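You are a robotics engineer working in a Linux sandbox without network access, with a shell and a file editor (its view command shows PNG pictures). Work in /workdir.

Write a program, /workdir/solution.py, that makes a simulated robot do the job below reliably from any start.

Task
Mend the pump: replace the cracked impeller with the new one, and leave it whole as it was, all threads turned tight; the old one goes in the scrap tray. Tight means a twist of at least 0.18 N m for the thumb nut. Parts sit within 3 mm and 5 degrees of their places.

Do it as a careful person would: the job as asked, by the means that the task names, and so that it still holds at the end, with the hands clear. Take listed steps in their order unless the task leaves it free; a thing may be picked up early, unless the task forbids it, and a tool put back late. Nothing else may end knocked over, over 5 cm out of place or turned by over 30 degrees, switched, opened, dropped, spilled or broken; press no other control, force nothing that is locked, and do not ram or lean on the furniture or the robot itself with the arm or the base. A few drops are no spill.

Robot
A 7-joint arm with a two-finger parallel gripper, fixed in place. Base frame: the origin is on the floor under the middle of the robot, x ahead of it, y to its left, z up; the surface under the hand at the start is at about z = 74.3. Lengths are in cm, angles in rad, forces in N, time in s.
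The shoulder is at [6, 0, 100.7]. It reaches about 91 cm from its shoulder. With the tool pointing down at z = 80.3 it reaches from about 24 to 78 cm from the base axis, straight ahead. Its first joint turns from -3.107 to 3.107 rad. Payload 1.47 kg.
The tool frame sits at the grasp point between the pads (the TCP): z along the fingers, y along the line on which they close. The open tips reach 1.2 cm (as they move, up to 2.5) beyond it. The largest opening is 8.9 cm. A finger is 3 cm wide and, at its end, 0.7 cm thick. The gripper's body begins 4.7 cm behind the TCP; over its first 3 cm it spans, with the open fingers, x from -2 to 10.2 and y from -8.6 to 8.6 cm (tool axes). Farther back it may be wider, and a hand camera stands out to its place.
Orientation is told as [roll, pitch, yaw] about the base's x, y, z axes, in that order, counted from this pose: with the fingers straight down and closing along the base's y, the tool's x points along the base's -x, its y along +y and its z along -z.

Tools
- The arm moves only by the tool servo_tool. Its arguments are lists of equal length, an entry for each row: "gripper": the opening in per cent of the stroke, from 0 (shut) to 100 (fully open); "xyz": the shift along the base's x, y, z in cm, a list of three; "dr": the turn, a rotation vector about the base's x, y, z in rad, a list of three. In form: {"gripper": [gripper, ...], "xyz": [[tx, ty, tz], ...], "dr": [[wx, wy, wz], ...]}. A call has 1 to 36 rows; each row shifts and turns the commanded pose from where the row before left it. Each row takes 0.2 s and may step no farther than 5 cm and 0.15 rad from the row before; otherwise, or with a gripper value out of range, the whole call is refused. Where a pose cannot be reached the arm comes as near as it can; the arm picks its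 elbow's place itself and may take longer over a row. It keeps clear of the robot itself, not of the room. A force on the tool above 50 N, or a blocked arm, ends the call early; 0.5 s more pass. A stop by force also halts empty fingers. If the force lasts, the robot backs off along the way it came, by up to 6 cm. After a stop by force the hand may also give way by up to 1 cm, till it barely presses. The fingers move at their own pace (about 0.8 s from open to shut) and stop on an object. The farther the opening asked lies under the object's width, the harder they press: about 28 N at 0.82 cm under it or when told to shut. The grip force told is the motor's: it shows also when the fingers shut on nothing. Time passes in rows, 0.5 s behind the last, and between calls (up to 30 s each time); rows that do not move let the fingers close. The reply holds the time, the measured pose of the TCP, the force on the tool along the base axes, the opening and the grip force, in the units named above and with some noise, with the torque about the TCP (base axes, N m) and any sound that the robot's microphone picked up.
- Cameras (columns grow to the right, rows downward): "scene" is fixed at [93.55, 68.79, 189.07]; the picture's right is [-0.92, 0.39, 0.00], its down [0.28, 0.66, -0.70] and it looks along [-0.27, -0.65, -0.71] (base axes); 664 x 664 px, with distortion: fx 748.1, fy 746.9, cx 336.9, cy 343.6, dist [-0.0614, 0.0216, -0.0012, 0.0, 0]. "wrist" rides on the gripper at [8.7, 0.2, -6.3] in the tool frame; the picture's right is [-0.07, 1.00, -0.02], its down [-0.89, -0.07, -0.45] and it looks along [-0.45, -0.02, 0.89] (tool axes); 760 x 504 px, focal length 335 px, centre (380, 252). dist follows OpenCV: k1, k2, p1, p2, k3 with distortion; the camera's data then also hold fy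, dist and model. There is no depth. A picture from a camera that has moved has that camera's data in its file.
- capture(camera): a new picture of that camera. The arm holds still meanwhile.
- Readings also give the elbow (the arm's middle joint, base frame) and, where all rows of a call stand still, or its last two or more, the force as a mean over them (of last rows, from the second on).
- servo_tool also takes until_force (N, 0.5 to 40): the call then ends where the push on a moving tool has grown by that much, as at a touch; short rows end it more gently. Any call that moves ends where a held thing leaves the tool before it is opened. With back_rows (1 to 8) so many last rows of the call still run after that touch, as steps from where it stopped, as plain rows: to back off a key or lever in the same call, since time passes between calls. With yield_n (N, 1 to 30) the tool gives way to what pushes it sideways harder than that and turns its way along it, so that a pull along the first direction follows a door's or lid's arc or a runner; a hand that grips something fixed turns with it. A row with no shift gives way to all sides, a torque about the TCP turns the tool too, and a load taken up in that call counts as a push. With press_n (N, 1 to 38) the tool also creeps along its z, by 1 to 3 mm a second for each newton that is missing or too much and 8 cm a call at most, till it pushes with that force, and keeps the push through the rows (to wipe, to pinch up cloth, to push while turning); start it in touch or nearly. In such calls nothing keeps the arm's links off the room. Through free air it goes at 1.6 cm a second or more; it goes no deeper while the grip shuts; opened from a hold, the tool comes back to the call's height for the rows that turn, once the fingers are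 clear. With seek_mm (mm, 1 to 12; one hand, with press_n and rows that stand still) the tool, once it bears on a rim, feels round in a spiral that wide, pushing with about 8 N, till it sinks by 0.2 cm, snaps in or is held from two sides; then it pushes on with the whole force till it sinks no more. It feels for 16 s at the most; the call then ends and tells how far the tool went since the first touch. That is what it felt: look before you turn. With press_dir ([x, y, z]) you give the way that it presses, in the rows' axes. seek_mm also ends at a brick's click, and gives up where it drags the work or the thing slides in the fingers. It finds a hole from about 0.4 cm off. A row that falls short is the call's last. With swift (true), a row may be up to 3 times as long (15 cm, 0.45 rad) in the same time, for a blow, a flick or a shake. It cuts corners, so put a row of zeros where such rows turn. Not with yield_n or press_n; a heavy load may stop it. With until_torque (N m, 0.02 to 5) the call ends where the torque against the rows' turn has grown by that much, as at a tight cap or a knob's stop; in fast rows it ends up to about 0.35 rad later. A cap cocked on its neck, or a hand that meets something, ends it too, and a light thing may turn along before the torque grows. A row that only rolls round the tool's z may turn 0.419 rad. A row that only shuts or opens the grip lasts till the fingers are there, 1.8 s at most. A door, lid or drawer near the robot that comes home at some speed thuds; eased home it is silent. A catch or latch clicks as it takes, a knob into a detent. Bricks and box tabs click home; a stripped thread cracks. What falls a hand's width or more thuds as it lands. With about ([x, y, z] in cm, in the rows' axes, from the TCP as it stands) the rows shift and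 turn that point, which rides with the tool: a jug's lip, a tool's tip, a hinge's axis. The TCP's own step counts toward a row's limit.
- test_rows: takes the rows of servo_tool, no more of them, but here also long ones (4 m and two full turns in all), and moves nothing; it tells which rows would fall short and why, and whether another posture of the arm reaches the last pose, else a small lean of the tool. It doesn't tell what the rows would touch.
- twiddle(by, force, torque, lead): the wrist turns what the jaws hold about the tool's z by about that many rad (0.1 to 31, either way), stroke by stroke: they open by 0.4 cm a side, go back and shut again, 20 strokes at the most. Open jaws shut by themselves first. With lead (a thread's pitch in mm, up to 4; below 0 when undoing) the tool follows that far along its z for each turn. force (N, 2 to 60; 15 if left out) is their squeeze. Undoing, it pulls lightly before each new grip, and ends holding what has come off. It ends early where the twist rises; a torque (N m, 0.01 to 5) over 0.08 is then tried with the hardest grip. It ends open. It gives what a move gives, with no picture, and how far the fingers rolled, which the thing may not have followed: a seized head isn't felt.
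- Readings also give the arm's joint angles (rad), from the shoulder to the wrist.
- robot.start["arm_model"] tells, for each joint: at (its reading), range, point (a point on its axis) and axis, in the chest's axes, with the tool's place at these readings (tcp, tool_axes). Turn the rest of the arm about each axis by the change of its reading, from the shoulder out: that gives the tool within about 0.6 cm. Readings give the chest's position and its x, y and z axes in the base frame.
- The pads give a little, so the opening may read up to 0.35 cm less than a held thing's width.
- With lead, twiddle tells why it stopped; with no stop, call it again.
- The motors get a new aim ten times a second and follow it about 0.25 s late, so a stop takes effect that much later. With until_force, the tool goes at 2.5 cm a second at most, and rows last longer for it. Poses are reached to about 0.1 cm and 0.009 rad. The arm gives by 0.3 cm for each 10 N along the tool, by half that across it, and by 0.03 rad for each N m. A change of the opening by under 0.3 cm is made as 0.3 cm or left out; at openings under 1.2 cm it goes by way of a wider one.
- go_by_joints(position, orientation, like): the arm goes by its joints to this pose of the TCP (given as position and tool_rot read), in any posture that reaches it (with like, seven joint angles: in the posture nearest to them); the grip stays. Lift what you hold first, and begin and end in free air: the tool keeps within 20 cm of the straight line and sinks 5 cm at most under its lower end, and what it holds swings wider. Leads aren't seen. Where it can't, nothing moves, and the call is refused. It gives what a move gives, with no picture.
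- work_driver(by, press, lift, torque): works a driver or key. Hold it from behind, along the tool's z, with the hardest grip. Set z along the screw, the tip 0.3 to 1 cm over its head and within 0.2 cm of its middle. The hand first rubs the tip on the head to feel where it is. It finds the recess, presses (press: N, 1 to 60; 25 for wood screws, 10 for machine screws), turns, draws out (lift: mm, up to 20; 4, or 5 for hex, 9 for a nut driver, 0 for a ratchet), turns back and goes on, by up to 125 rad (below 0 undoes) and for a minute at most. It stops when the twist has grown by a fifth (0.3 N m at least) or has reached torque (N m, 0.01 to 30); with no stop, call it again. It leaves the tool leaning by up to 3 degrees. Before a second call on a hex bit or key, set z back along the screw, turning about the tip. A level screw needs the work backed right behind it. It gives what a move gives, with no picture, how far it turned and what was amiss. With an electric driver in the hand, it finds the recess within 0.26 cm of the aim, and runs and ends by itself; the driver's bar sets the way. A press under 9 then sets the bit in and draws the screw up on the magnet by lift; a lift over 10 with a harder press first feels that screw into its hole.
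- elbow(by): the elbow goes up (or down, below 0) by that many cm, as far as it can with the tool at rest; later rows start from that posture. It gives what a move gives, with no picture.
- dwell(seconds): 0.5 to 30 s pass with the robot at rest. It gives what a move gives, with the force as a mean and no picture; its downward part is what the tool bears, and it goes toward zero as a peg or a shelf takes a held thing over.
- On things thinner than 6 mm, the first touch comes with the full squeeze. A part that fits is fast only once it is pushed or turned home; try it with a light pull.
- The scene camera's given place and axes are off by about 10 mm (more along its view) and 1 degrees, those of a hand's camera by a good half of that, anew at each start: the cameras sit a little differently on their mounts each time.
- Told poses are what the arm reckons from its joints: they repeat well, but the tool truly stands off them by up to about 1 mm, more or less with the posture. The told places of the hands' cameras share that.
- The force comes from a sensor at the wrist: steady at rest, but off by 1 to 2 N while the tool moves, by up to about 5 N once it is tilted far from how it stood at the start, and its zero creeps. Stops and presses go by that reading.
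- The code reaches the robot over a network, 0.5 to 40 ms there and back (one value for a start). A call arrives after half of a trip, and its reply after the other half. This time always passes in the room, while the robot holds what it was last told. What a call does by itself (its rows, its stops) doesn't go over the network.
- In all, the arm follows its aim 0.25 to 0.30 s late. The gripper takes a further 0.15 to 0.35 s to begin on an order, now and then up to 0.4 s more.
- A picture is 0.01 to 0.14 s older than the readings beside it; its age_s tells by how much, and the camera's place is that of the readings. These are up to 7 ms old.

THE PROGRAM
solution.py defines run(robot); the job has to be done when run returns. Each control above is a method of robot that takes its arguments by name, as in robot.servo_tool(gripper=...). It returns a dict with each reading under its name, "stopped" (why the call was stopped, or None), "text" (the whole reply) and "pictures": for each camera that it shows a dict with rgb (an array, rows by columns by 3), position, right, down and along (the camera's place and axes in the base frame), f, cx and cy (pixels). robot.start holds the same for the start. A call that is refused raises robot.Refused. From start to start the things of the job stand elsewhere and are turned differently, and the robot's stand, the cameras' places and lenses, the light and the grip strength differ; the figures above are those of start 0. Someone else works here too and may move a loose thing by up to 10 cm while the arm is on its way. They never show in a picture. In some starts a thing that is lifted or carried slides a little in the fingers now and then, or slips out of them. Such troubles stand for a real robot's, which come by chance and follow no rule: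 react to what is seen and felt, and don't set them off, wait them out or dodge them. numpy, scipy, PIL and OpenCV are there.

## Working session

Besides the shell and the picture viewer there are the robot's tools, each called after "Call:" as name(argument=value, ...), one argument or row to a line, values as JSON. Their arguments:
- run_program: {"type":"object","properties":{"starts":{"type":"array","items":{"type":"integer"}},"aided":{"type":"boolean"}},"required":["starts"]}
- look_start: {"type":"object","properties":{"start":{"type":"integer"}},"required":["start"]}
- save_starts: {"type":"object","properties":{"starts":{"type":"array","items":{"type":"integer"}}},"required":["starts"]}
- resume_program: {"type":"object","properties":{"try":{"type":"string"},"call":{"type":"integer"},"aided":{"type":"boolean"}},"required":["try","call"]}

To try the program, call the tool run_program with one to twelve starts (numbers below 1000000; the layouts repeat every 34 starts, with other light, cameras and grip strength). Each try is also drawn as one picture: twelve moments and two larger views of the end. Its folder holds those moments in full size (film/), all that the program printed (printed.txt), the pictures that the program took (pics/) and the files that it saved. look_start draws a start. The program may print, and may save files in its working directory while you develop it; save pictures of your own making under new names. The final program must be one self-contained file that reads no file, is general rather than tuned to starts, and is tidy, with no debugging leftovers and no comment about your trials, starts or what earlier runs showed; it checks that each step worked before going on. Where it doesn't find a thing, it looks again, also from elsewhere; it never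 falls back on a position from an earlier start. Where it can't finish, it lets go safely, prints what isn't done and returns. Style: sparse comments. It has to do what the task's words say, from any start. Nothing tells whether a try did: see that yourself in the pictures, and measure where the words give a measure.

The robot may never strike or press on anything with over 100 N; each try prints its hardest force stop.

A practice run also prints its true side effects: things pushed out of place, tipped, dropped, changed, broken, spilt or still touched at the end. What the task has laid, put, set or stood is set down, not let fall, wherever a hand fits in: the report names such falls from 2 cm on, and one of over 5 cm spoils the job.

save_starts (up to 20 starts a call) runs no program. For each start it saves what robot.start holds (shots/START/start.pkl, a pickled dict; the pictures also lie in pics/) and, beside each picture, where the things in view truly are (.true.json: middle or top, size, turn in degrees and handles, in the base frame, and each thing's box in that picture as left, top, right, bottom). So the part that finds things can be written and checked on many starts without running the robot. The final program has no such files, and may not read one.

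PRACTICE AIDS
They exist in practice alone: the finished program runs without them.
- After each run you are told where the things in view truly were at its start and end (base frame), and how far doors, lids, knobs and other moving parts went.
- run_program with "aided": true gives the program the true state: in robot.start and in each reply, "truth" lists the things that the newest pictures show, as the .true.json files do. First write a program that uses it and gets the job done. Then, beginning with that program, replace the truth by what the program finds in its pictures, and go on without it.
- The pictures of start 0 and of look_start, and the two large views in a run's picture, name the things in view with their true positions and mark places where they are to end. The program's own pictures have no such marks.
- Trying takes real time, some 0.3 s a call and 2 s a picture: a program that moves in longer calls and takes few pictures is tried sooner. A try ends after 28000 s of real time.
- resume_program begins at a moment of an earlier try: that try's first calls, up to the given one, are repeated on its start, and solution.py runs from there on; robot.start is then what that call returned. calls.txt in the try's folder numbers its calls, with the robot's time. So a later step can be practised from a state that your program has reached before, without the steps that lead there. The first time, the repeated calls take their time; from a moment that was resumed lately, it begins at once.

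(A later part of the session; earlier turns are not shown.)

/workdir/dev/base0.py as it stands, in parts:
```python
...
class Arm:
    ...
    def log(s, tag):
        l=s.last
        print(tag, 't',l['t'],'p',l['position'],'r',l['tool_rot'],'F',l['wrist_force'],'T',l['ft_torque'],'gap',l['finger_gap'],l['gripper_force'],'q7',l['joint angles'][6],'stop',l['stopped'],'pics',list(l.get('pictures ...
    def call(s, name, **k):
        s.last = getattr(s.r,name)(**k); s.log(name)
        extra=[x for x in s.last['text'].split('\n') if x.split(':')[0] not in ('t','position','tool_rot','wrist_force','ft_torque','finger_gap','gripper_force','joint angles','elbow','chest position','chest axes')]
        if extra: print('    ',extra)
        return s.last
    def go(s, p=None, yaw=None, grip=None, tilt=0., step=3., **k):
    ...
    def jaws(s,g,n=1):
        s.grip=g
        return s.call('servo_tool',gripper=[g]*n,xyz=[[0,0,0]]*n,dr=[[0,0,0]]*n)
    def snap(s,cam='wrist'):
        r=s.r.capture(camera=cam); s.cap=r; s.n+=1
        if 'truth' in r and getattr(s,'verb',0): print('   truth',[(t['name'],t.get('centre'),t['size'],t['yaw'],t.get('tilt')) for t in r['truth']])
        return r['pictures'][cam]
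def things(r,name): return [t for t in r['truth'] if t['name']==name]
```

Call:
run_program(
  starts=[0],
  aided=true,
)

```text
start 0: the program ran to its end; ended at 36 s after 35 calls; force stops 0; side effects: none; picture: runs/004_start0/film.png
truly, at the start (base frame, cm): new impeller middle [24.9, -33.9, 75.6], turned 53.0 degrees; pump housing middle [58.3, -28.2, 89.0], turned -133.0 degrees; pump strainer middle [60.0, -29.8, 90.9], turned -133.0 degrees; thumb nut middle [64.7, -24.9, 90.9], turned -133.0 degrees; thumb nut middle [55.4, -34.6, 90.9], turned -133.0 degrees; sump scrap top [41.4, -40.6, 74.7], turned -129.0 degrees; scrap tray middle [41.4, -40.6, 75.5], turned -129.0 degrees
truly, at the end (base frame, cm): new impeller middle [24.9, -33.9, 75.6], turned 53.0 degrees; pump housing middle [58.3, -28.2, 89.0], turned -133.0 degrees; pump strainer middle [60.0, -29.8, 90.9], turned -133.0 degrees; thumb nut middle [64.7, -24.9, 90.9], turned -133.0 degrees; thumb nut middle [55.4, -34.6, 90.9], turned -133.0 degrees; sump scrap top [41.4, -40.6, 74.7], turned -129.0 degrees; scrap tray middle [41.4, -40.6, 75.5], turned -129.0 degrees
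 [0.0, -0.002, 2.393] F [-0.1, 0.1, -0.5] T [-0.02, 0.0, 0.0] gap 8.88 0.0 q7 0.351 stop None pics []
     ["joints allow a turn about the tool's z of: [2.793, -3.665]"]
servo_tool t 17.6 p [59.98, -29.93, 102.96] r [0.002, -0.002, -2.327] F [0.1, 0.2, -0.7] T [-0.03, 0.02, 0.0] gap 8.88 0.0 q7 -1.131 stop None pics []
     ["joints allow a turn about the tool's z of: [4.363, -2.094]"]
servo_tool t 18.7 p [59.08, -30.75, 95.9] r [-0.002, -0.004, -2.318] F [-0.3, 0.1, 0.4] T [-0.02, -0.07, 0.01] gap 8.88 0.1 q7 -1.14 stop None pics []
     ["joints allow a turn about the tool's z of: [4.538, -2.094]"]
servo_tool t 19.6 p [62.02, -27.69, 95.81] r [-0.002, 0.005, -2.325] F [0.5, 0.0, -0.8] T [-0.02, 0.06, -0.01] gap 8.88 0.1 q7 -1.068 stop None pics []
     ["joints allow a turn about the tool's z of: [4.363, -2.094]"]
servo_tool t 26.0 p [60.01, -29.74, 105.99] r [0.0, 0.0, 0.003] F [0.1, 0.0, 0.3] T [-0.01, 0.0, 0.01] gap 8.88 0.0 q7 2.639 stop None pics []
     ["joints allow a turn about the tool's z of: [0.524, -5.934]"]
servo_tool t 29.0 p [24.85, -33.88, 103.62] r [0.0, -0.002, 0.005] F [0.2, 0.3, 0.4] T [-0.05, 0.02, 0.0] gap 8.88 0.1 q7 2.131 stop None pics []
     ["joints allow a turn about the tool's z of: [1.047, -6.109]"]
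servo_tool t 31.3 p [30.85, -33.95, 79.61] r [0.004, 0.0, -0.002] F [0.0, -0.1, 0.3] T [0.01, -0.02, 0.01] gap 8.88 0.1 q7 2.166 stop None pics []
     ["joints allow a turn about the tool's z of: [0.873, -5.411]"]
servo_tool t 32.5 p [24.91, -33.83, 78.59] r [-0.002, 0.002, 0.0] F [-0.3, 0.1, 0.4] T [0.01, -0.03, 0.01] gap 8.88 0.1 q7 2.056 stop None pics []
     ["joints allow a turn about the tool's z of: [1.047, -5.061]"]
servo_tool t 34.0 p [24.93, -33.87, 78.59] r [-0.004, 0.004, 0.0] F [-0.1, 0.0, 0.0] T [-0.01, -0.01, 0.0] gap 1.88 27.7 q7 2.058 stop None pics []
     ['mean force: [-0.13, 0.13, -0.08]', "joints allow a turn about the tool's z of: [1.047, -5.061]"]
servo_tool t 35.1 p [24.93, -33.87, 78.59] r [-0.004, 0.004, 0.0] F [0.0, 0.2, -0.2] T [-0.02, 0.0, 0.0] gap 2.67 0.0 q7 2.058 stop None pics []
     ['mean force: [-0.16, 0.1, -0.15]', "joints allow a turn about the tool's z of: [1.047, -5.061]"]
servo_tool t 36.5 p [24.92, -33.87, 78.59] r [-0.004, 0.004, 0.0] F [-0.2, -0.1, -0.2] T [0.0, -0.04, 0.0] gap 5.35 0.1 q7 2.058 stop None pics []
     ['mean force: [-0.16, 0.09, -0.1]', "joints allow a turn about the tool's z of: [1.047, -5.061]"]
taken dict_keys(['stopped', 'text', 'taken', 'truth', 'pictures'])
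```

```bash
cd /workdir; ls runs/004_start0/pics | grep png | tr '\n' ' '; cat > dev/mont.py <<'EOF'
import sys
from PIL import Image, ImageDraw
# mont.py out cols scale [crop l,t,r,b | -] files...
out,cols,sc,crop=sys.argv[1],int(sys.argv[2]),float(sys.argv[3]),sys.argv[4]
ims=[]
for f in sys.argv[5:]:
    im=Image.open(f).convert('RGB')
    if crop!='-': im=im.crop(tuple(int(x) for x in crop.split(',')))
    im=im.resize((int(im.width*sc),int(im.height*sc)),Image.LANCZOS)
    ImageDraw.Draw(im).text((3,3),'/'.join(f.split('/')[-3::2]),fill=(255,0,255)); ims.append(im)
w=max(i.width for i in ims); h=max(i.height for i in ims)
W=Image.new('RGB',(w*cols,h*((len(ims)+cols-1)//cols)))
for i,im in enumerate(ims): W.paste(im,((i%cols)*w,(i//cols)*h))
W.save(out)
EOF
P=runs/004_start0/pics; python3 dev/mont.py v/a.png 2 1 - $(ls $P/*wrist.png | sed -n '3,8p'); python3 dev/mont.py v/b.png 2 1 - $(ls $P/*wrist.png | sed -n '9,14p'); head -22 runs/004_start0/printed.txt | grep -v joints
```

```text
000_scene.png 000_wrist.png 002_wrist.png 005_wrist.png 008_wrist.png 011_wrist.png 013_wrist.png 017_wrist.png 019_wrist.png 023_wrist.png 025_wrist.png 031_wrist.png 033_wrist.png 035_wrist.png 037_wrist.png 040_wrist.png 041_scene.png servo_tool t 2.3 p [55.04, -24.77, 104.93] r [0.002, 0.001, 0.0] F [-0.3, 0.1, -0.5] T [-0.03, -0.04, 0.0] gap 8.88 0.1 q7 2.683 stop None pics []
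servo_tool t 3.4 p [59.99, -29.85, 102.88] r [0.002, 0.0, 0.0] F [-0.2, 0.0, 0.4] T [-0.01, -0.04, -0.01] gap 8.88 0.0 q7 2.646 stop None pics []
servo_tool t 4.6 p [61.53, -29.86, 95.99] r [0.0, 0.0, 0.0] F [0.4, -0.3, 0.6] T [0.03, 0.04, 0.0] gap 8.88 0.1 q7 2.655 stop None pics []
servo_tool t 5.7 p [56.97, -29.75, 95.82] r [-0.002, -0.002, 0.0] F [0.1, 0.0, 0.1] T [0.01, 0.03, 0.0] gap 8.88 0.1 q7 2.616 stop None pics []
servo_tool t 7.5 p [60.03, -29.82, 102.87] r [0.003, 0.0, 0.825] F [0.2, -0.2, -0.2] T [0.0, 0.02, 0.01] gap 8.88 0.0 q7 1.854 stop None pics []
servo_tool t 8.8 p [60.97, -28.64, 95.93] r [0.002, 0.0, 0.815] F [-0.3, 0.2, -0.1] T [-0.03, -0.05, 0.0] gap 8.88 0.0 q7 1.89 stop None pics []
servo_tool t 9.7 p [58.0, -31.97, 95.87] r [-0.007, 0.002, 0.824] F [-0.2, 0.4, -0.2] T [-0.05, -0.04, 0.01] gap 8.88 0.1 q7 1.805 stop None pics []
servo_tool t 12.6 p [60.03, -29.88, 103.0] r [0.0, 0.0, 2.384] F [-0.2, 0.0, -0.1] T [0.0, -0.04, 0.0] gap 8.88 0.0 q7 0.354 stop None pics []
servo_tool t 13.6 p [58.88, -28.73, 98.95] r [0.0, 0.002, 2.396] F [-0.3, -0.1, 0.0] T [0.02, -0.03, 0.0] gap 8.88 0.0 q7 0.368 stop None pics []
servo_tool t 14.6 p [62.21, -31.88, 98.79] r [0.0, -0.002, 2.393] F [-0.1, 0.1, -0.5] T [-0.02, 0.0, 0.0] gap 8.88 0.0 q7 0.351 stop None pics []
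servo_tool t 17.6 p [59.98, -29.93, 102.96] r [0.002, -0.002, -2.327] F [0.1, 0.2, -0.7] T [-0.03, 0.02, 0.0] gap 8.88 0.0 q7 -1.131 stop None pics []
```

View /workdir/v/a.png

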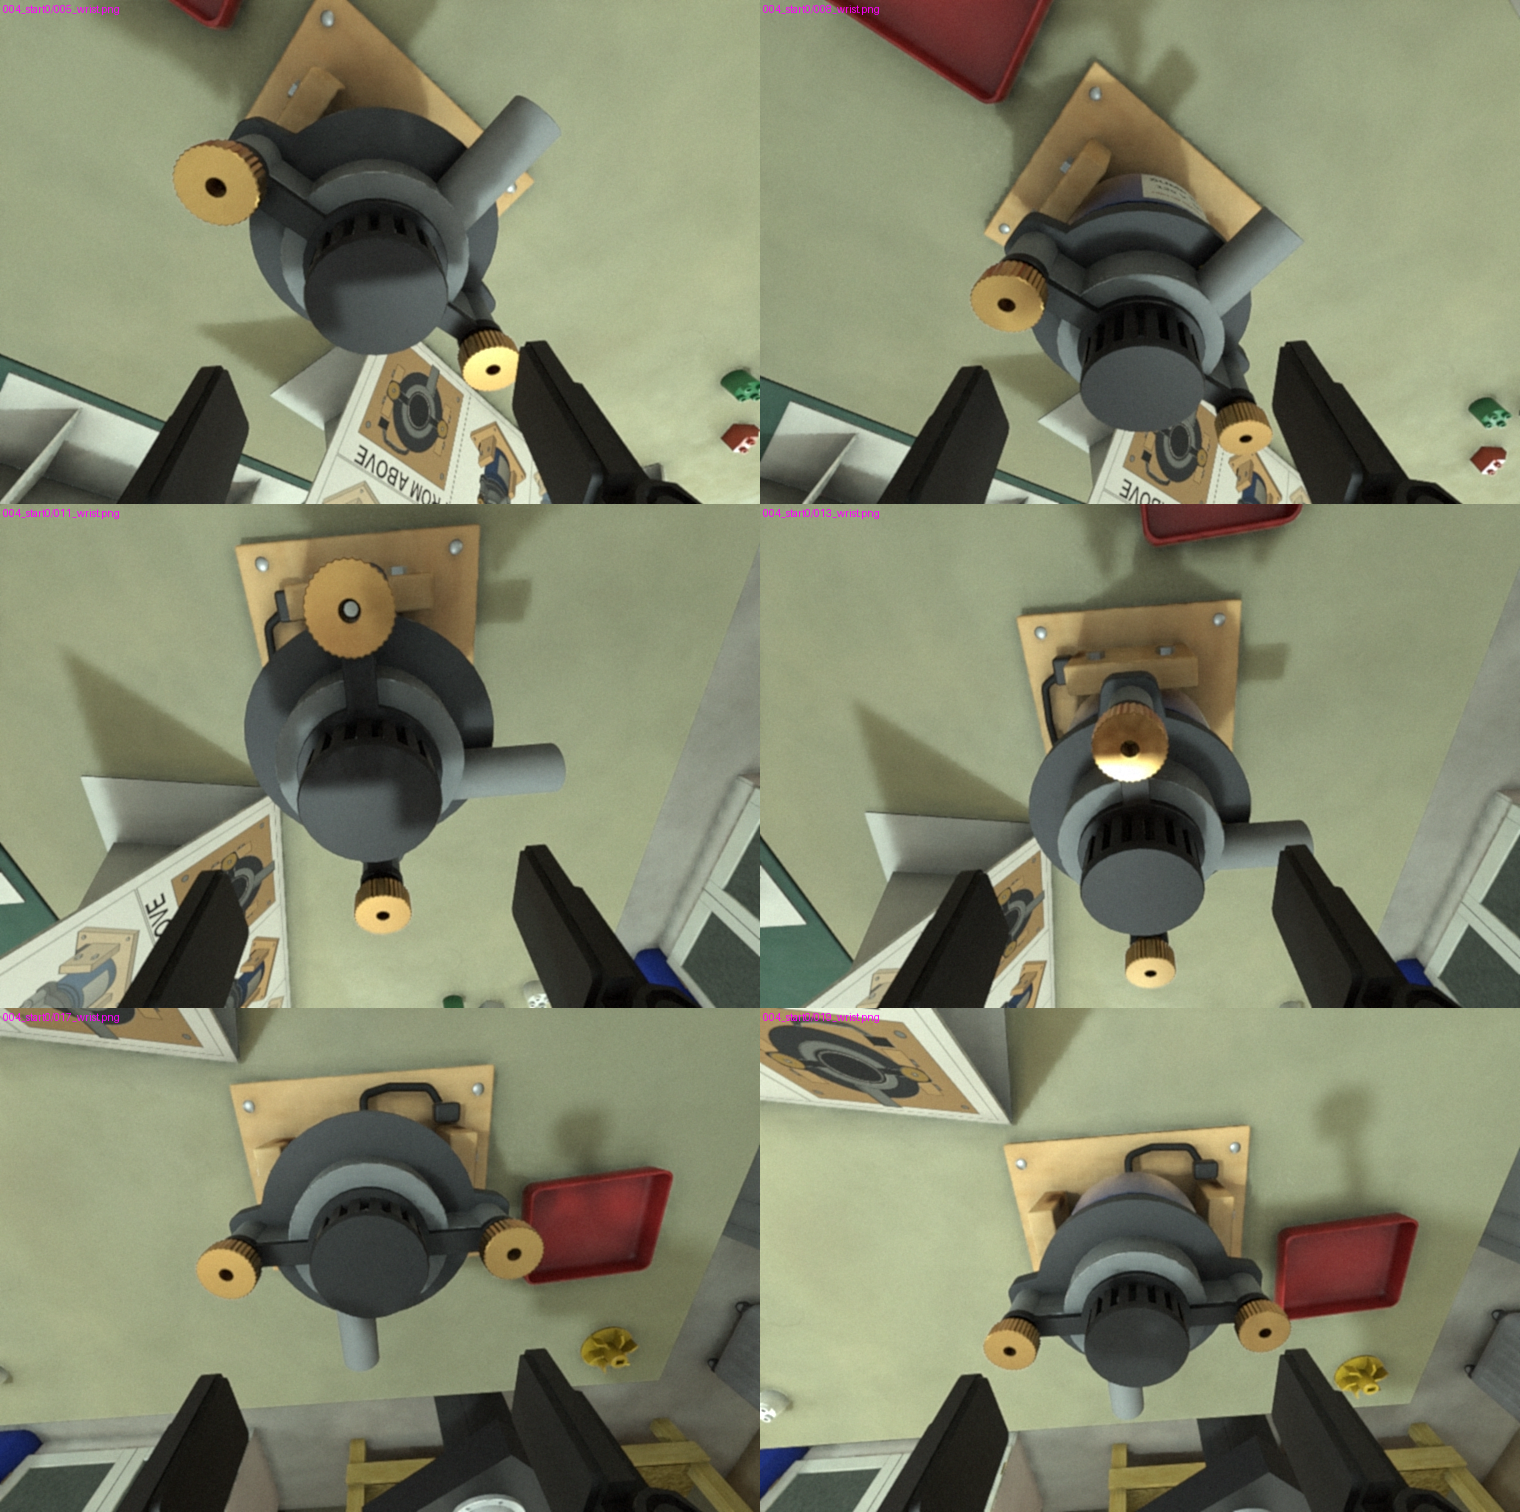

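View /workdir/v/b.png

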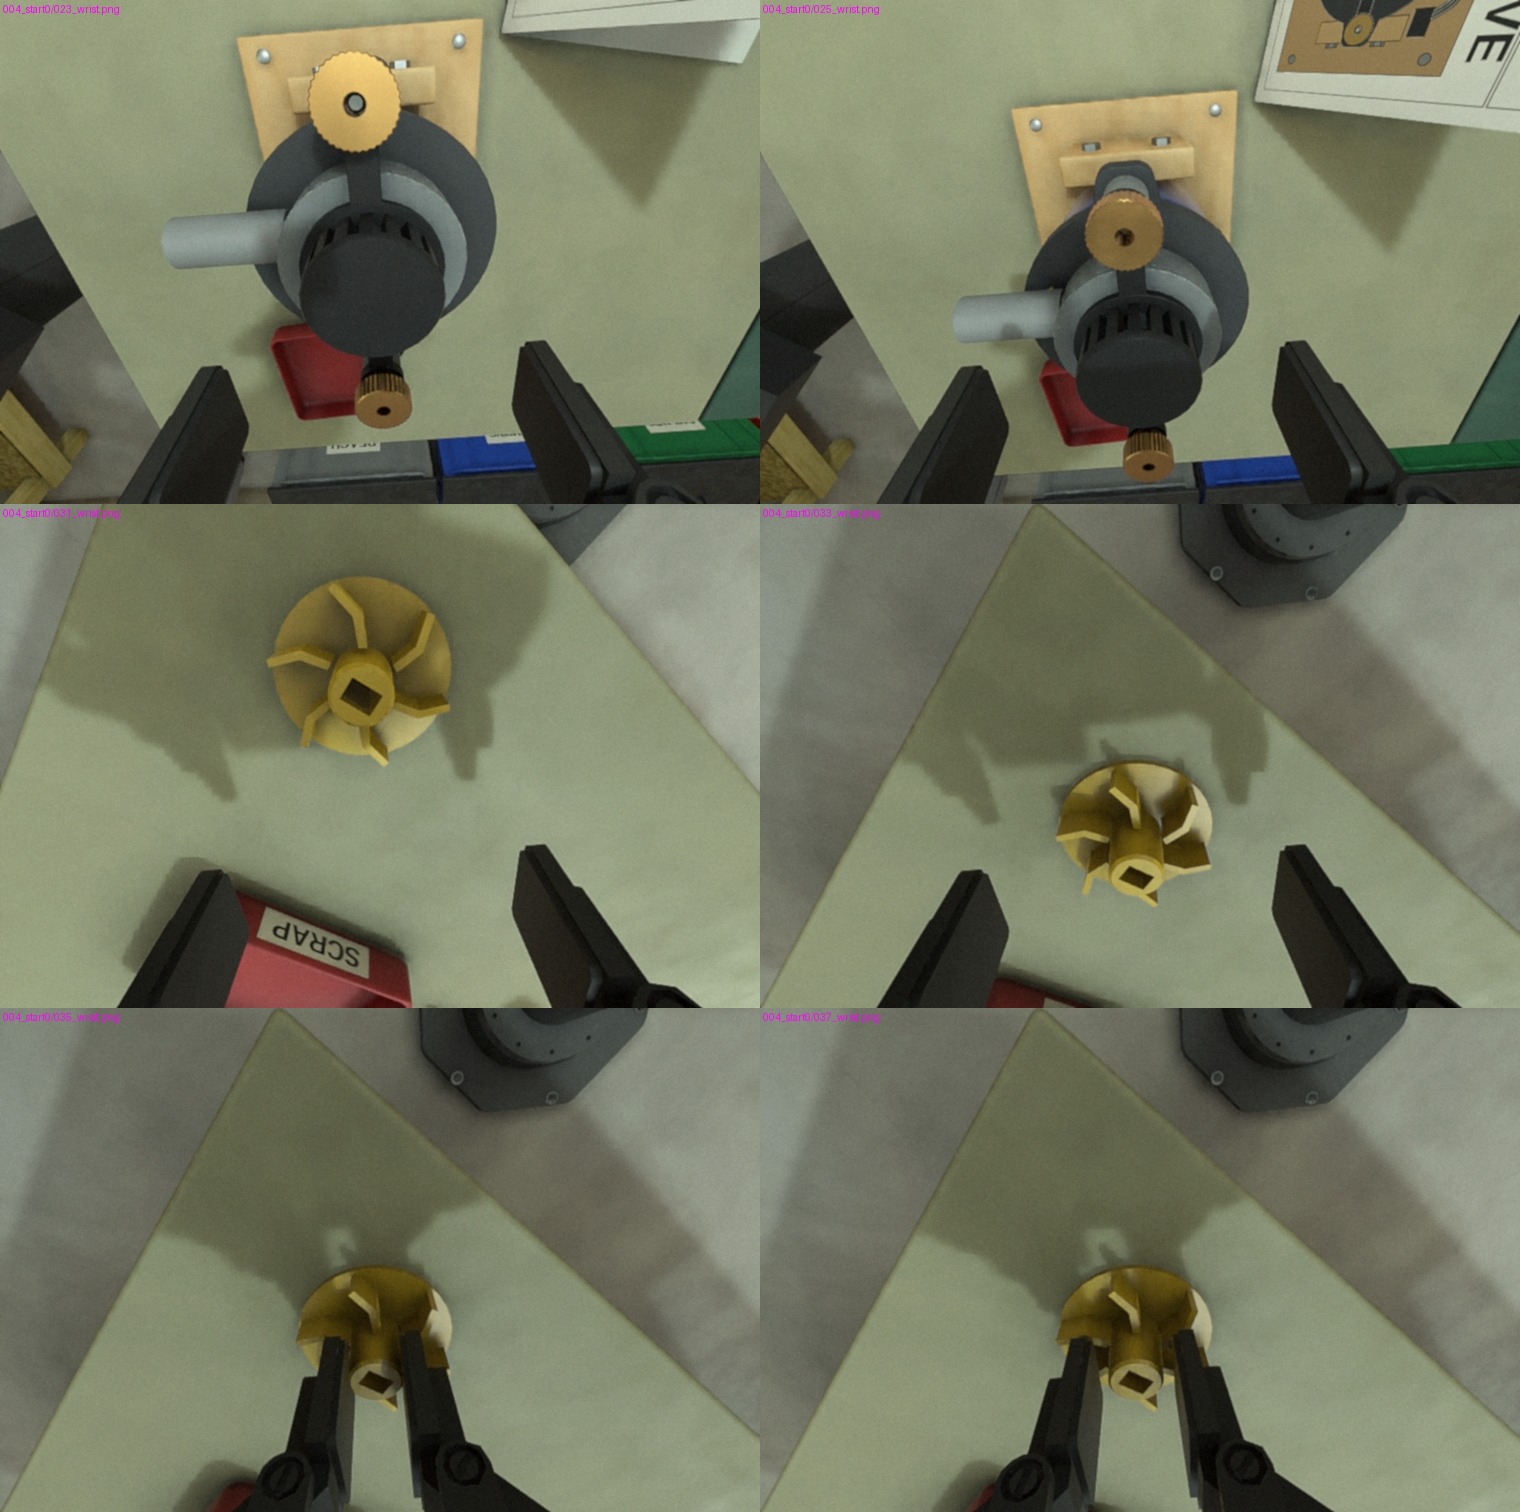

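```bash
cd /workdir; sed -i "s/'chest position','chest axes')/'chest position','chest axes',\"joints allow a turn about the tool's z of\")/; s/,'pics',list(l.get('pictures',{})))/)/" dev/base0.py; cat dev/base0.py > solution.py; cat >> solution.py <<'EOF'
def run(robot):
    a=Arm(robot)
    st=things(robot.start,'pump strainer')[0]; c=np.array(st['centre']); 
    nuts=[np.array(t['centre']) for t in things(robot.start,'thumb nut')]
    py=np.radians(st['yaw']); u=np.array([np.cos(py),np.sin(py),0]); v=np.array([-u[1],u[0],0])
    spot=c-22*u-14*v; spot[2]=74.3
    a.go(spot+[0,0,30],0.)
    for g in (100,80,60,45,30,20,0):
        a.go(spot+[0,0,3.2],0.,g); a.jaws(g)
        a.call('servo_tool',gripper=[g]*25,xyz=[[0,0,-0.1]]*25,dr=[[0,0,0]]*25,until_force=3)
    a.go(spot+[0,0,26],1.0,50)
    n=nuts[1]
    a.go(n+[0,0,9],1.0)
    a.go(n+[0,0,1.8],1.0,step=1.5); a.snap()
    a.jaws(0); a.snap()
    a.verb=1
    for i in range(5):
        a.call('twiddle',by=-6.28,force=20,torque=0.6,lead=-1.0); a.snap()
        if a.last['gripper_force']>5: break
EOF
```

```text
(no output)
```

Call:
run_program(
  starts=[0],
  aided=true,
)

```text
start 0: the program ran to its end; ended at 208 s after 38 calls; force stops 0; side effects: none; picture: runs/005_start0/film.png
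truly, at the start (base frame, cm): new impeller middle [24.9, -33.9, 75.6], turned 53.0 degrees; pump housing middle [58.3, -28.2, 89.0], turned -133.0 degrees; pump strainer middle [60.0, -29.8, 90.9], turned -133.0 degrees; thumb nut middle [64.7, -24.9, 90.9], turned -133.0 degrees; thumb nut middle [55.4, -34.6, 90.9], turned -133.0 degrees; sump scrap top [41.4, -40.6, 74.7], turned -129.0 degrees; scrap tray middle [41.4, -40.6, 75.5], turned -129.0 degrees
truly, at the end (base frame, cm): new impeller middle [24.9, -33.9, 75.6], turned 53.0 degrees; pump housing middle [58.3, -28.2, 89.0], turned -133.0 degrees; pump strainer middle [60.0, -29.8, 90.9], turned -133.0 degrees; thumb nut middle [64.7, -24.9, 90.9], turned -133.0 degrees; thumb nut middle [55.4, -34.6, 91.4], turned -138.0 degrees; sump scrap top [41.4, -40.6, 74.7], turned -129.0 degrees; scrap tray middle [41.4, -40.6, 75.5], turned -129.0 degrees; leaflet middle [95.5, -24.8, 87.0], turned -143.0 degrees
 2.7, 1.7], -133.0, 0), ('thumb nut', [55.4, -34.6, 91.1], [2.7, 2.7, 1.7], -136.0, 0), ('sump scrap', None, [11.8, 9.5], -129.0, None), ('scrap tray', [41.4, -40.6, 75.5], [12.4, 10.1, 2.5], -129.0, 0), ('leaflet', [95.5, -24.8, 87.0], [40.4, 18.5, 25.5], -143.0, 0)]
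twiddle t 140.7 p [55.46, -34.57, 93.03] r [0.002, 0.005, -2.153] F [0.2, -0.2, 0.1] T [0.04, 0.03, 0.01] gap 4.05 0.0 q7 -1.585 stop None
     ['mean force: [0.14, -0.13, -0.02]', 'fingers rolled: -6.283', 'strokes: 3']
   truth [('new impeller', [24.9, -33.9, 75.6], [6.1, 6.1, 2.7], 53.0, 0), ('pump housing', [58.3, -28.2, 89.0], [15.6, 13.1, 3.9], -133.0, 0), ('pump strainer', [60.0, -29.8, 90.9], [15.8, 6.3, 2.8], -133.0, 0), ('thumb nut', [64.7, -24.9, 90.9], [2.7, 2.7, 1.7], -133.0, 0), ('thumb nut', [55.4, -34.6, 91.2], [2.7, 2.7, 1.7], -137.0, 0), ('sump scrap', None, [11.8, 9.5], -129.0, None), ('scrap tray', [41.4, -40.6, 75.5], [12.4, 10.1, 2.5], -129.0, 0), ('leaflet', [95.5, -24.8, 87.0], [40.4, 18.5, 25.5], -143.0, 0)]
twiddle t 174.6 p [55.45, -34.61, 93.21] r [-0.005, 0.011, -2.161] F [-0.1, 0.1, 0.2] T [0.01, -0.03, 0.01] gap 3.95 0.1 q7 -1.588 stop None
     ['mean force: [0.13, 0.09, 0.14]', 'fingers rolled: -6.283', 'strokes: 3']
   truth [('new impeller', [24.9, -33.9, 75.6], [6.1, 6.1, 2.7], 53.0, 0), ('pump housing', [58.3, -28.2, 89.0], [15.6, 13.1, 3.9], -133.0, 0), ('pump strainer', [60.0, -29.8, 90.9], [15.8, 6.3, 2.8], -133.0, 0), ('thumb nut', [64.7, -24.9, 90.9], [2.7, 2.7, 1.7], -133.0, 0), ('thumb nut', [55.4, -34.6, 91.3], [2.7, 2.7, 1.7], -138.0, 0), ('sump scrap', None, [11.8, 9.5], -129.0, None), ('scrap tray', [41.4, -40.6, 75.5], [12.4, 10.1, 2.5], -129.0, 0), ('leaflet', [95.5, -24.8, 87.0], [40.4, 18.5, 25.5], -143.0, 0)]
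twiddle t 208.4 p [55.42, -34.65, 93.29] r [-0.016, 0.009, -2.157] F [-0.2, 0.1, 0.1] T [-0.02, -0.04, 0.01] gap 4.05 0.1 q7 -1.592 stop None
     ['mean force: [-0.25, 0.01, 0.05]', 'fingers rolled: -6.283', 'strokes: 3']
   truth [('new impeller', [24.9, -33.9, 75.6], [6.1, 6.1, 2.7], 53.0, 0), ('pump housing', [58.3, -28.2, 89.0], [15.6, 13.1, 3.9], -133.0, 0), ('pump strainer', [60.0, -29.8, 90.9], [15.8, 6.3, 2.8], -133.0, 0), ('thumb nut', [64.7, -24.9, 90.9], [2.7, 2.7, 1.7], -133.0, 0), ('thumb nut', [55.4, -34.6, 91.4], [2.7, 2.7, 1.7], -138.0, 0), ('sump scrap', None, [11.8, 9.5], -129.0, None), ('scrap tray', [41.4, -40.6, 75.5], [12.4, 10.1, 2.5], -129.0, 0), ('leaflet', [95.5, -24.8, 87.0], [40.4, 18.5, 25.5], -143.0, 0)]
```

```bash
cd /workdir; grep -v truth runs/005_start0/printed.txt | grep -v "mean force: [^,]*,[^,]*,[^,]*\]'\]" | cut -c1-190; cat runs/005_start0/calls.txt | tail -14 | cut -c1-150
```

```text
servo_tool t 3.0 p [64.76, -4.2, 104.35] r [0.0, 0.001, 0.0] F [-0.1, 0.1, 0.4] T [-0.03, -0.03, 0.0] gap 8.88 0.1 q7 3.063 stop None
servo_tool t 5.4 p [64.71, -4.23, 77.49] r [0.0, 0.0, 0.0] F [-0.1, 0.1, -0.3] T [-0.01, -0.01, 0.01] gap 8.88 0.1 q7 3.004 stop None
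servo_tool t 6.2 p [64.72, -4.18, 77.46] r [0.0, 0.0, 0.0] F [-0.2, 0.0, 0.0] T [0.01, -0.04, 0.0] gap 8.88 0.2 q7 3.005 stop None
servo_tool t 11.1 p [64.74, -4.26, 75.45] r [0.0, 0.0, 0.0] F [0.2, 0.0, 0.7] T [-0.02, 0.01, 0.01] gap 8.88 0.2 q7 2.964 stop stopped in row 22: the force on the tool changed by as much as 
     ["stopped in row 22: the force on the tool changed by as much as was asked; the commanded pose now lies on the row's line, as far along as the tool got"]
servo_tool t 12.3 p [64.73, -4.09, 77.45] r [0.0, 0.0, 0.0] F [-0.1, 0.3, 0.0] T [-0.05, -0.03, -0.01] gap 7.08 0.0 q7 2.971 stop None
servo_tool t 13.1 p [64.73, -4.1, 77.44] r [0.0, 0.0, 0.0] F [0.2, 0.3, -0.1] T [-0.05, 0.01, -0.01] gap 7.08 0.2 q7 2.971 stop None
servo_tool t 16.9 p [64.76, -4.15, 76.06] r [0.0, 0.001, 0.0] F [-0.4, 0.0, 0.3] T [-0.01, -0.03, 0.0] gap 7.08 0.6 q7 2.965 stop stopped in row 17: the force on the tool changed by as much 
     ["stopped in row 17: the force on the tool changed by as much as was asked; the commanded pose now lies on the row's line, as far along as the tool got"]
servo_tool t 18.1 p [64.76, -4.12, 77.46] r [0.0, 0.001, 0.0] F [-0.1, 0.0, -0.3] T [0.0, -0.01, 0.01] gap 5.28 0.0 q7 2.969 stop None
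servo_tool t 18.9 p [64.77, -4.12, 77.47] r [0.0, 0.0, 0.0] F [-0.1, 0.0, -0.1] T [0.0, -0.02, 0.0] gap 5.28 0.1 q7 2.969 stop None
servo_tool t 21.9 p [64.8, -4.11, 76.45] r [0.0, 0.001, 0.0] F [-0.2, 0.2, 0.2] T [-0.03, -0.01, 0.0] gap 5.28 0.1 q7 2.965 stop stopped in row 12: the force on the tool changed by as much a
     ["stopped in row 12: the force on the tool changed by as much as was asked; the commanded pose now lies on the row's line, as far along as the tool got"]
servo_tool t 23.1 p [64.69, -4.18, 77.51] r [0.0, -0.003, 0.0] F [0.0, -0.1, 0.1] T [0.01, 0.0, 0.0] gap 4.0 0.1 q7 2.964 stop None
servo_tool t 23.8 p [64.69, -4.19, 77.49] r [0.0, -0.003, 0.0] F [0.0, 0.0, 0.2] T [0.0, 0.01, 0.0] gap 4.0 0.1 q7 2.964 stop None
servo_tool t 26.6 p [64.74, -4.17, 76.63] r [0.0, -0.002, 0.0] F [0.0, 0.1, 0.4] T [-0.02, -0.03, 0.0] gap 4.0 0.0 q7 2.962 stop stopped in row 11: the force on the tool changed by as much a
     ["stopped in row 11: the force on the tool changed by as much as was asked; the commanded pose now lies on the row's line, as far along as the tool got"]
servo_tool t 27.8 p [64.77, -4.21, 77.48] r [0.0, -0.002, 0.0] F [-0.2, 0.3, -0.1] T [-0.04, -0.04, 0.0] gap 2.67 0.0 q7 2.964 stop None
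servo_tool t 28.6 p [64.77, -4.21, 77.47] r [0.0, -0.002, 0.0] F [0.1, 0.3, -0.2] T [-0.05, 0.0, 0.0] gap 2.67 0.1 q7 2.964 stop None
servo_tool t 30.9 p [64.76, -4.2, 76.74] r [0.0, -0.002, 0.0] F [0.2, 0.2, 0.1] T [-0.04, 0.01, 0.01] gap 2.73 0.0 q7 2.96 stop stopped in row 9: the force on the tool changed by as much as 
     ["stopped in row 9: the force on the tool changed by as much as was asked; the commanded pose now lies on the row's line, as far along as the tool got"]
servo_tool t 32.2 p [64.76, -4.15, 77.46] r [0.0, -0.002, 0.0] F [-0.2, 0.0, -0.1] T [0.0, -0.03, 0.0] gap 1.8 0.1 q7 2.962 stop None
servo_tool t 32.9 p [64.76, -4.15, 77.46] r [0.0, -0.002, 0.0] F [-0.1, 0.2, -0.2] T [-0.03, -0.03, 0.0] gap 1.8 0.1 q7 2.962 stop None
servo_tool t 35.2 p [64.77, -4.09, 76.74] r [0.0, -0.002, 0.0] F [0.2, 0.2, 0.4] T [-0.03, 0.01, 0.0] gap 1.8 0.1 q7 2.962 stop stopped in row 9: the force on the tool changed by as much as 
     ["stopped in row 9: the force on the tool changed by as much as was asked; the commanded pose now lies on the row's line, as far along as the tool got"]
servo_tool t 36.5 p [64.76, -4.24, 77.49] r [0.0, -0.002, 0.0] F [-0.1, 0.1, -0.2] T [-0.01, -0.02, 0.0] gap 0.0 22.5 q7 2.96 stop None
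servo_tool t 37.2 p [64.76, -4.24, 77.49] r [0.0, -0.002, 0.0] F [0.1, 0.1, -0.1] T [-0.01, 0.0, 0.0] gap 0.0 21.3 q7 2.96 stop None
servo_tool t 40.1 p [64.76, -4.2, 76.65] r [0.0, -0.002, 0.0] F [-0.6, 0.1, 0.7] T [-0.02, -0.04, 0.0] gap 0.0 22.3 q7 2.958 stop stopped in row 12: the force on the tool changed by as much 
     ["stopped in row 12: the force on the tool changed by as much as was asked; the commanded pose now lies on the row's line, as far along as the tool got"]
servo_tool t 42.3 p [64.77, -4.22, 100.32] r [0.0, 0.002, 0.996] F [-0.6, -0.3, 0.1] T [0.03, -0.1, 0.0] gap 4.45 0.1 q7 2.051 stop None
servo_tool t 45.0 p [55.41, -34.53, 99.82] r [0.002, 0.0, 1.002] F [-0.1, 0.1, -0.2] T [-0.02, -0.02, 0.01] gap 4.45 0.0 q7 1.461 stop None
servo_tool t 46.6 p [55.44, -34.58, 92.79] r [0.0, 0.002, 1.002] F [-0.2, 0.1, 0.2] T [-0.02, -0.03, 0.0] gap 4.45 0.1 q7 1.449 stop None
servo_tool t 47.9 p [55.45, -34.59, 92.79] r [-0.002, 0.002, 1.002] F [0.9, -0.8, 0.2] T [0.09, 0.05, 0.01] gap 2.67 27.7 q7 1.449 stop None
twiddle t 72.8 p [55.42, -34.62, 92.84] r [0.005, -0.002, -2.156] F [0.2, -0.2, 0.2] T [0.03, 0.03, 0.0] gap 4.05 0.1 q7 -1.55 stop None
     ['mean force: [0.1, -0.14, 0.01]', 'fingers rolled: -6.283', 'strokes: 3']
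twiddle t 106.6 p [55.44, -34.6, 92.93] r [0.005, 0.002, -2.15] F [0.3, 0.0, 0.2] T [0.01, 0.06, 0.0] gap 4.05 0.1 q7 -1.576 stop None
     ['mean force: [0.2, 0.04, 0.1]', 'fingers rolled: -6.283', 'strokes: 3']
twiddle t 140.7 p [55.46, -34.57, 93.03] r [0.002, 0.005, -2.153] F [0.2, -0.2, 0.1] T [0.04, 0.03, 0.01] gap 4.05 0.0 q7 -1.585 stop None
     ['mean force: [0.14, -0.13, -0.02]', 'fingers rolled: -6.283', 'strokes: 3']
twiddle t 174.6 p [55.45, -34.61, 93.21] r [-0.005, 0.011, -2.161] F [-0.1, 0.1, 0.2] T [0.01, -0.03, 0.01] gap 3.95 0.1 q7 -1.588 stop None
     ['mean force: [0.13, 0.09, 0.14]', 'fingers rolled: -6.283', 'strokes: 3']
twiddle t 208.4 p [55.42, -34.65, 93.29] r [-0.016, 0.009, -2.157] F [-0.2, 0.1, 0.1] T [-0.02, -0.04, 0.01] gap 4.05 0.1 q7 -1.592 stop None
     ['mean force: [-0.25, 0.01, 0.05]', 'fingers rolled: -6.283', 'strokes: 3']
25 46.6 s servo_tool
26 46.6 s capture
27 47.9 s servo_tool
28 47.9 s capture
29 72.8 s twiddle
30 72.8 s capture
31 106.6 s twiddle
32 106.6 s capture
33 140.7 s twiddle
34 140.7 s capture
35 174.6 s twiddle
36 174.6 s capture
37 208.4 s twiddle
38 208.4 s capture
```

```bash
cd /workdir; cat dev/base0.py > solution.py; cat >> solution.py <<'EOF'
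def run(robot):
    a=Arm(robot)
    a.last=robot.dwell(seconds=0.5)
    a.verb=0
    c=np.array([60,-29.8,90.9]); py=np.radians(-133); u=np.array([np.cos(py),np.sin(py),0]); v=np.array([-u[1],u[0],0])
    def nut():
        a.snap(); print('   ',[(t['centre'],t['yaw'],t['tilt']) for t in things(a.cap,'thumb nut')])
    for i in range(6):
        a.call('twiddle',by=-6.28,force=20,torque=0.6,lead=-1.0); nut()
        if a.last['gripper_force']>5: break
    a.grip=0
    a.go(a.p+[0,0,3],step=0.5); nut()
    a.go(a.p+[0,0,3],1.0); nut()
EOF
```

```text
(no output)
```

Call:
resume_program(
  try="005_start0",
  call=38,
  aided=true,
)

```text
start 0: the program ran to its end; ended at 435 s after 17 calls; force stops 0; side effects: none; picture: runs/006_start0/film.png
truly, at the start (base frame, cm): new impeller middle [24.9, -33.9, 75.6], turned 53.0 degrees; pump housing middle [58.3, -28.2, 89.0], turned -133.0 degrees; pump strainer middle [60.0, -29.8, 90.9], turned -133.0 degrees; thumb nut middle [64.7, -24.9, 90.9], turned -133.0 degrees; thumb nut middle [55.4, -34.6, 90.9], turned -133.0 degrees; sump scrap top [41.4, -40.6, 74.7], turned -129.0 degrees; scrap tray middle [41.4, -40.6, 75.5], turned -129.0 degrees
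truly, at the end (base frame, cm): new impeller middle [24.9, -33.9, 75.6], turned 53.0 degrees; pump housing middle [58.3, -28.2, 89.0], turned -133.0 degrees; pump strainer middle [60.0, -29.8, 90.9], turned -133.0 degrees; thumb nut middle [64.7, -24.9, 90.9], turned -133.0 degrees; thumb nut middle [55.4, -34.6, 91.5], turned 113.0 degrees; sump scrap top [41.4, -40.6, 74.7], turned -129.0 degrees; scrap tray middle [41.4, -40.6, 75.5], turned -129.0 degrees; leaflet middle [95.5, -24.8, 87.0], turned -143.0 degrees
twiddle t 244.0 p [55.51, -34.63, 93.46] r [-0.028, 0.006, -2.163] F [0.1, 0.2, 0.1] T [-0.02, 0.02, 0.01] gap 3.95 0.1 q7 -1.587 stop None
     ['mean force: [0.07, 0.14, -0.11]', 'fingers rolled: -6.283', 'strokes: 3']
    [([64.7, -24.9, 90.9], -133.0, 0), ([55.4, -34.6, 91.5], -139.0, 0)]
twiddle t 279.8 p [55.53, -34.57, 93.57] r [-0.025, 0.004, -2.168] F [0.1, 0.2, -0.1] T [-0.01, 0.01, 0.02] gap 4.05 0.0 q7 -1.578 stop None
     ['mean force: [0.06, 0.07, -0.03]', 'fingers rolled: -6.283', 'strokes: 3']
    [([64.7, -24.9, 90.9], -133.0, 0), ([55.4, -34.6, 91.5], 113.0, 0)]
twiddle t 318.1 p [55.51, -34.59, 93.61] r [-0.021, -0.005, -2.189] F [0.3, 0.0, -0.2] T [0.01, 0.04, 0.0] gap 4.12 0.0 q7 -1.555 stop None
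     ['mean force: [0.22, 0.07, -0.15]', 'fingers rolled: -6.283', 'strokes: 3']
    [([64.7, -24.9, 90.9], -133.0, 0), ([55.4, -34.6, 91.5], 113.0, 0)]
twiddle t 354.6 p [55.48, -34.59, 93.66] r [-0.014, -0.012, -2.206] F [0.1, 0.3, -0.2] T [-0.03, 0.03, 0.0] gap 4.12 0.1 q7 -1.534 stop None
     ['mean force: [0.07, 0.3, -0.19]', 'fingers rolled: -6.283', 'strokes: 3']
    [([64.7, -24.9, 90.9], -133.0, 0), ([55.4, -34.6, 91.5], 113.0, 0)]
twiddle t 390.9 p [55.52, -34.54, 93.7] r [-0.012, -0.014, -2.224] F [0.1, 0.0, -0.3] T [0.01, 0.04, 0.01] gap 4.12 0.0 q7 -1.515 stop None
     ['mean force: [0.22, 0.18, -0.39]', 'fingers rolled: -6.283', 'strokes: 3']
    [([64.7, -24.9, 90.9], -133.0, 0), ([55.4, -34.6, 91.5], 113.0, 0)]
twiddle t 428.1 p [55.5, -34.54, 93.76] r [-0.005, -0.021, -2.257] F [0.3, 0.2, -0.1] T [-0.03, 0.05, 0.0] gap 4.12 0.0 q7 -1.48 stop None
     ['mean force: [0.09, 0.05, -0.2]', 'fingers rolled: -6.283', 'strokes: 3']
    [([64.7, -24.9, 90.9], -133.0, 0), ([55.4, -34.6, 91.5], 113.0, 0)]
servo_tool t 429.8 p [55.55, -34.52, 96.82] r [-0.002, 0.0, -2.256] F [0.2, 0.0, -0.1] T [0.02, 0.05, 0.0] gap 0.0 15.0 q7 -1.492 stop None
    [([64.7, -24.9, 90.9], -133.0, 0), ([55.4, -34.6, 91.5], 113.0, 0)]
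servo_tool t 434.9 p [55.45, -34.59, 99.82] r [0.001, 0.0, 0.998] F [-0.1, 0.0, -0.6] T [0.0, -0.02, -0.01] gap 0.0 14.8 q7 1.407 stop None
    [([64.7, -24.9, 90.9], -133.0, 0), ([55.4, -34.6, 91.5], 113.0, 0)]
```

```bash
cd /workdir; P=runs/006_start0/pics; ls $P | grep png | tr '\n' ' '; python3 dev/mont.py v/a.png 3 2 230,270,530,500 runs/005_start0/pics/*wrist.png $(ls $P/*wrist.png | tail -8 | sed -n '1,3p;6,8p') ; python3 dev/mont.py v/a.png 3 2 230,270,530,500 $(ls runs/005_start0/pics/*wrist.png | sed -n '2,4p') $(ls $P/*wrist.png | tail -8 | sed -n '1,3p;6,8p')
```

```text
052_wrist.png 056_wrist.png 059_wrist.png 062_wrist.png 065_wrist.png 068_wrist.png 071_wrist.png 073_wrist.png 075_wrist.png 
```

View /workdir/v/a.png

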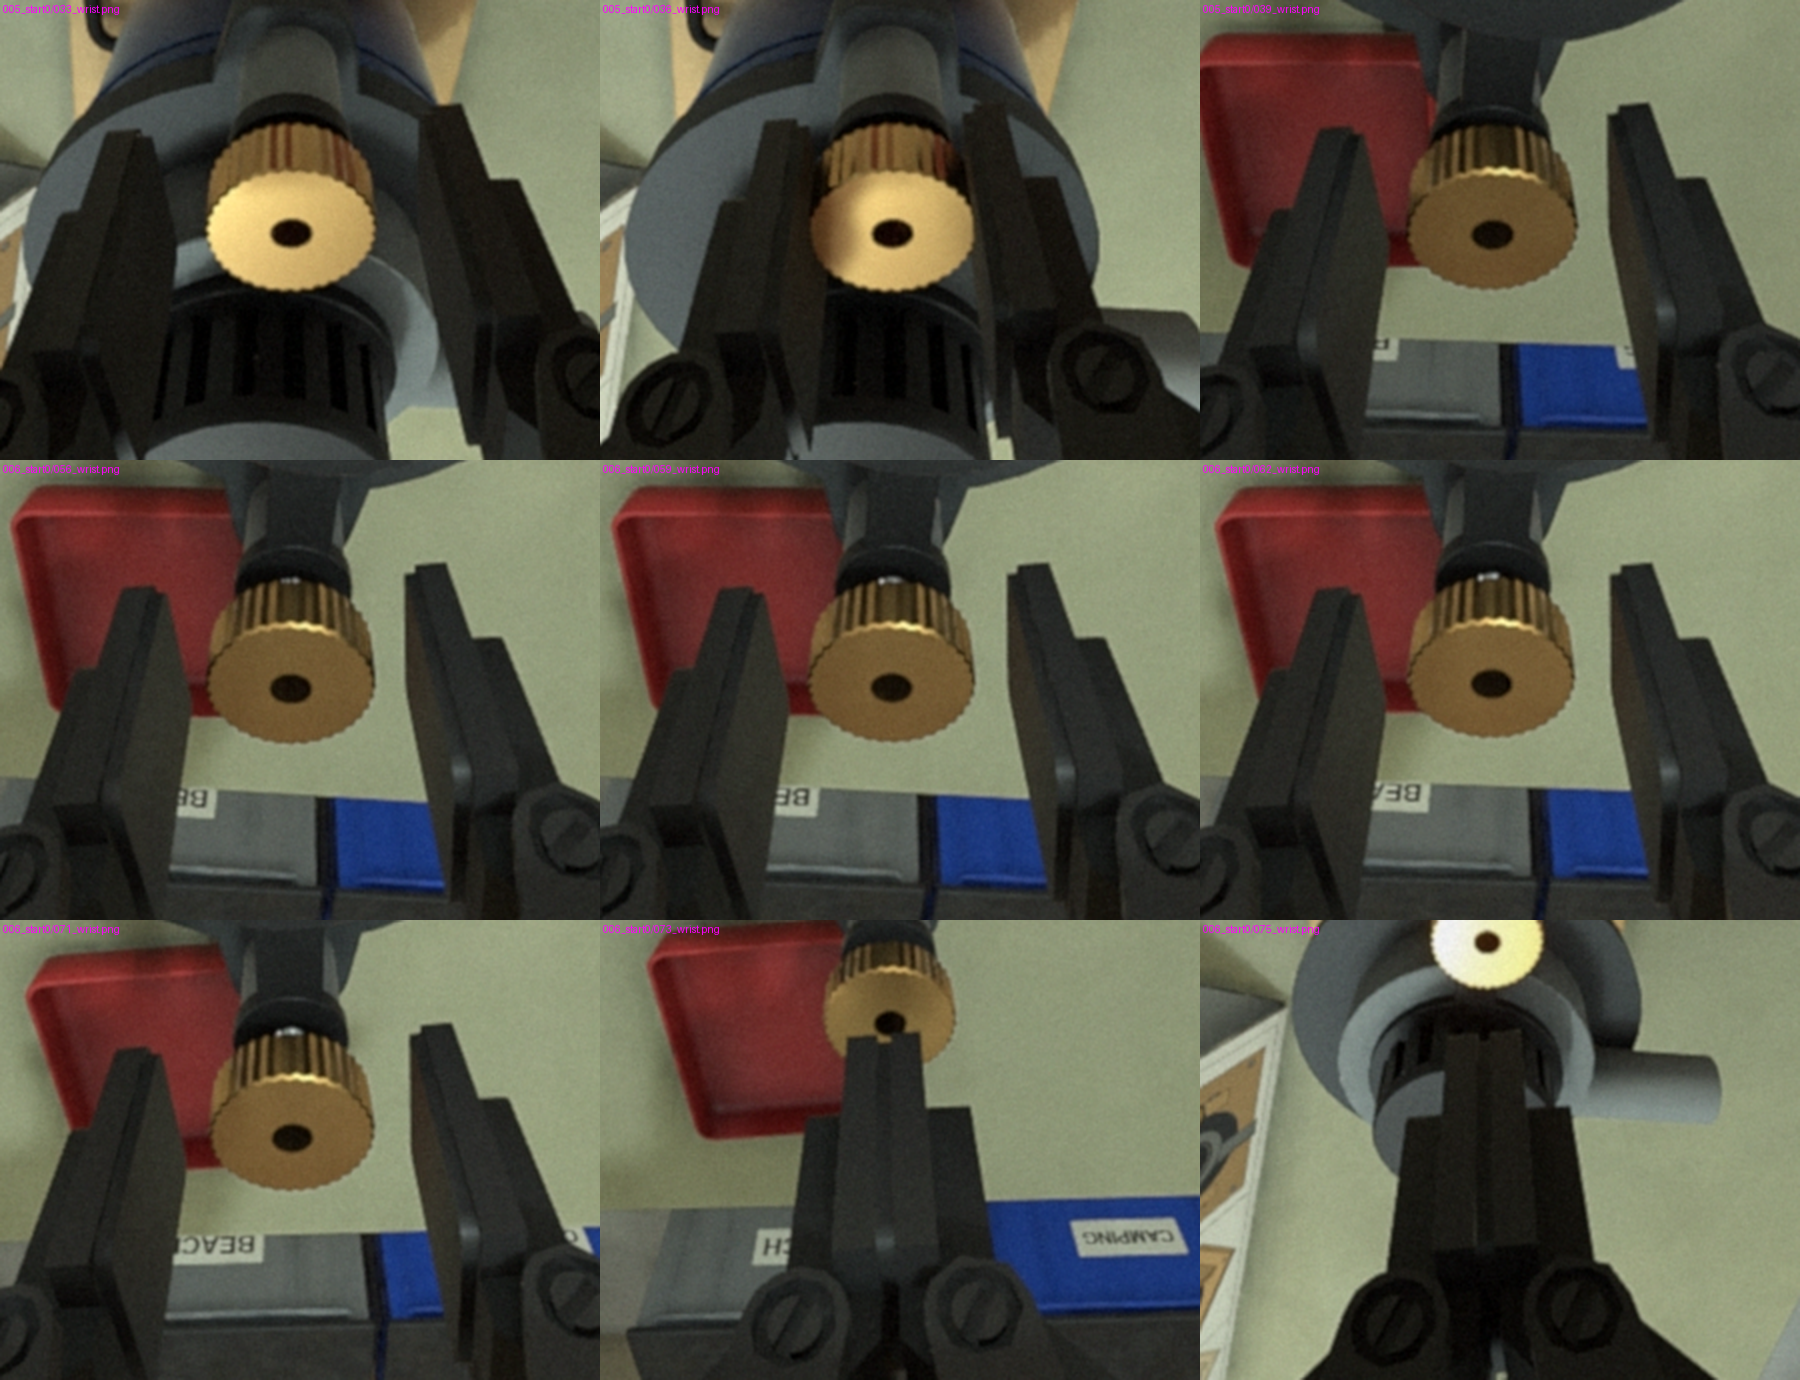

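```bash
cd /workdir; tail -19 runs/006_start0/calls.txt | tr '\n' ';'; cat dev/base0.py > solution.py; cat >> solution.py <<'EOF'
def run(robot):
    a=Arm(robot)
    a.last=robot.dwell(seconds=0.5)
    def nut():
        a.snap(); print('   ',[(t['centre'],t['yaw'],t['tilt']) for t in things(a.cap,'thumb nut')])
    a.go([55.45,-34.6,93.3],a.yaw,45)
    a.jaws(0,3); nut()
    for i in range(8):
        a.call('servo_tool',gripper=[0]*3,xyz=[[0,0,0.15]]+[[0,0,0]]*2,dr=[[0,0,0]]*3)
    nut()
    a.go(a.p+[0,0,3],step=0.5); nut()
    a.go(a.p+[0,0,0],1.0); nut()
EOF
```

```text
37 208.4 s twiddle;38 208.4 s capture;39 209.4 s dwell;40 244.0 s twiddle;41 244.0 s capture;42 279.8 s twiddle;43 279.8 s capture;44 318.1 s twiddle;45 318.1 s capture;46 354.6 s twiddle;47 354.6 s capture;48 390.9 s twiddle;49 390.9 s capture;50 428.1 s twiddle;51 428.1 s capture;52 429.8 s servo_tool;53 429.8 s capture;54 434.9 s servo_tool;55 434.9 s capture;
```

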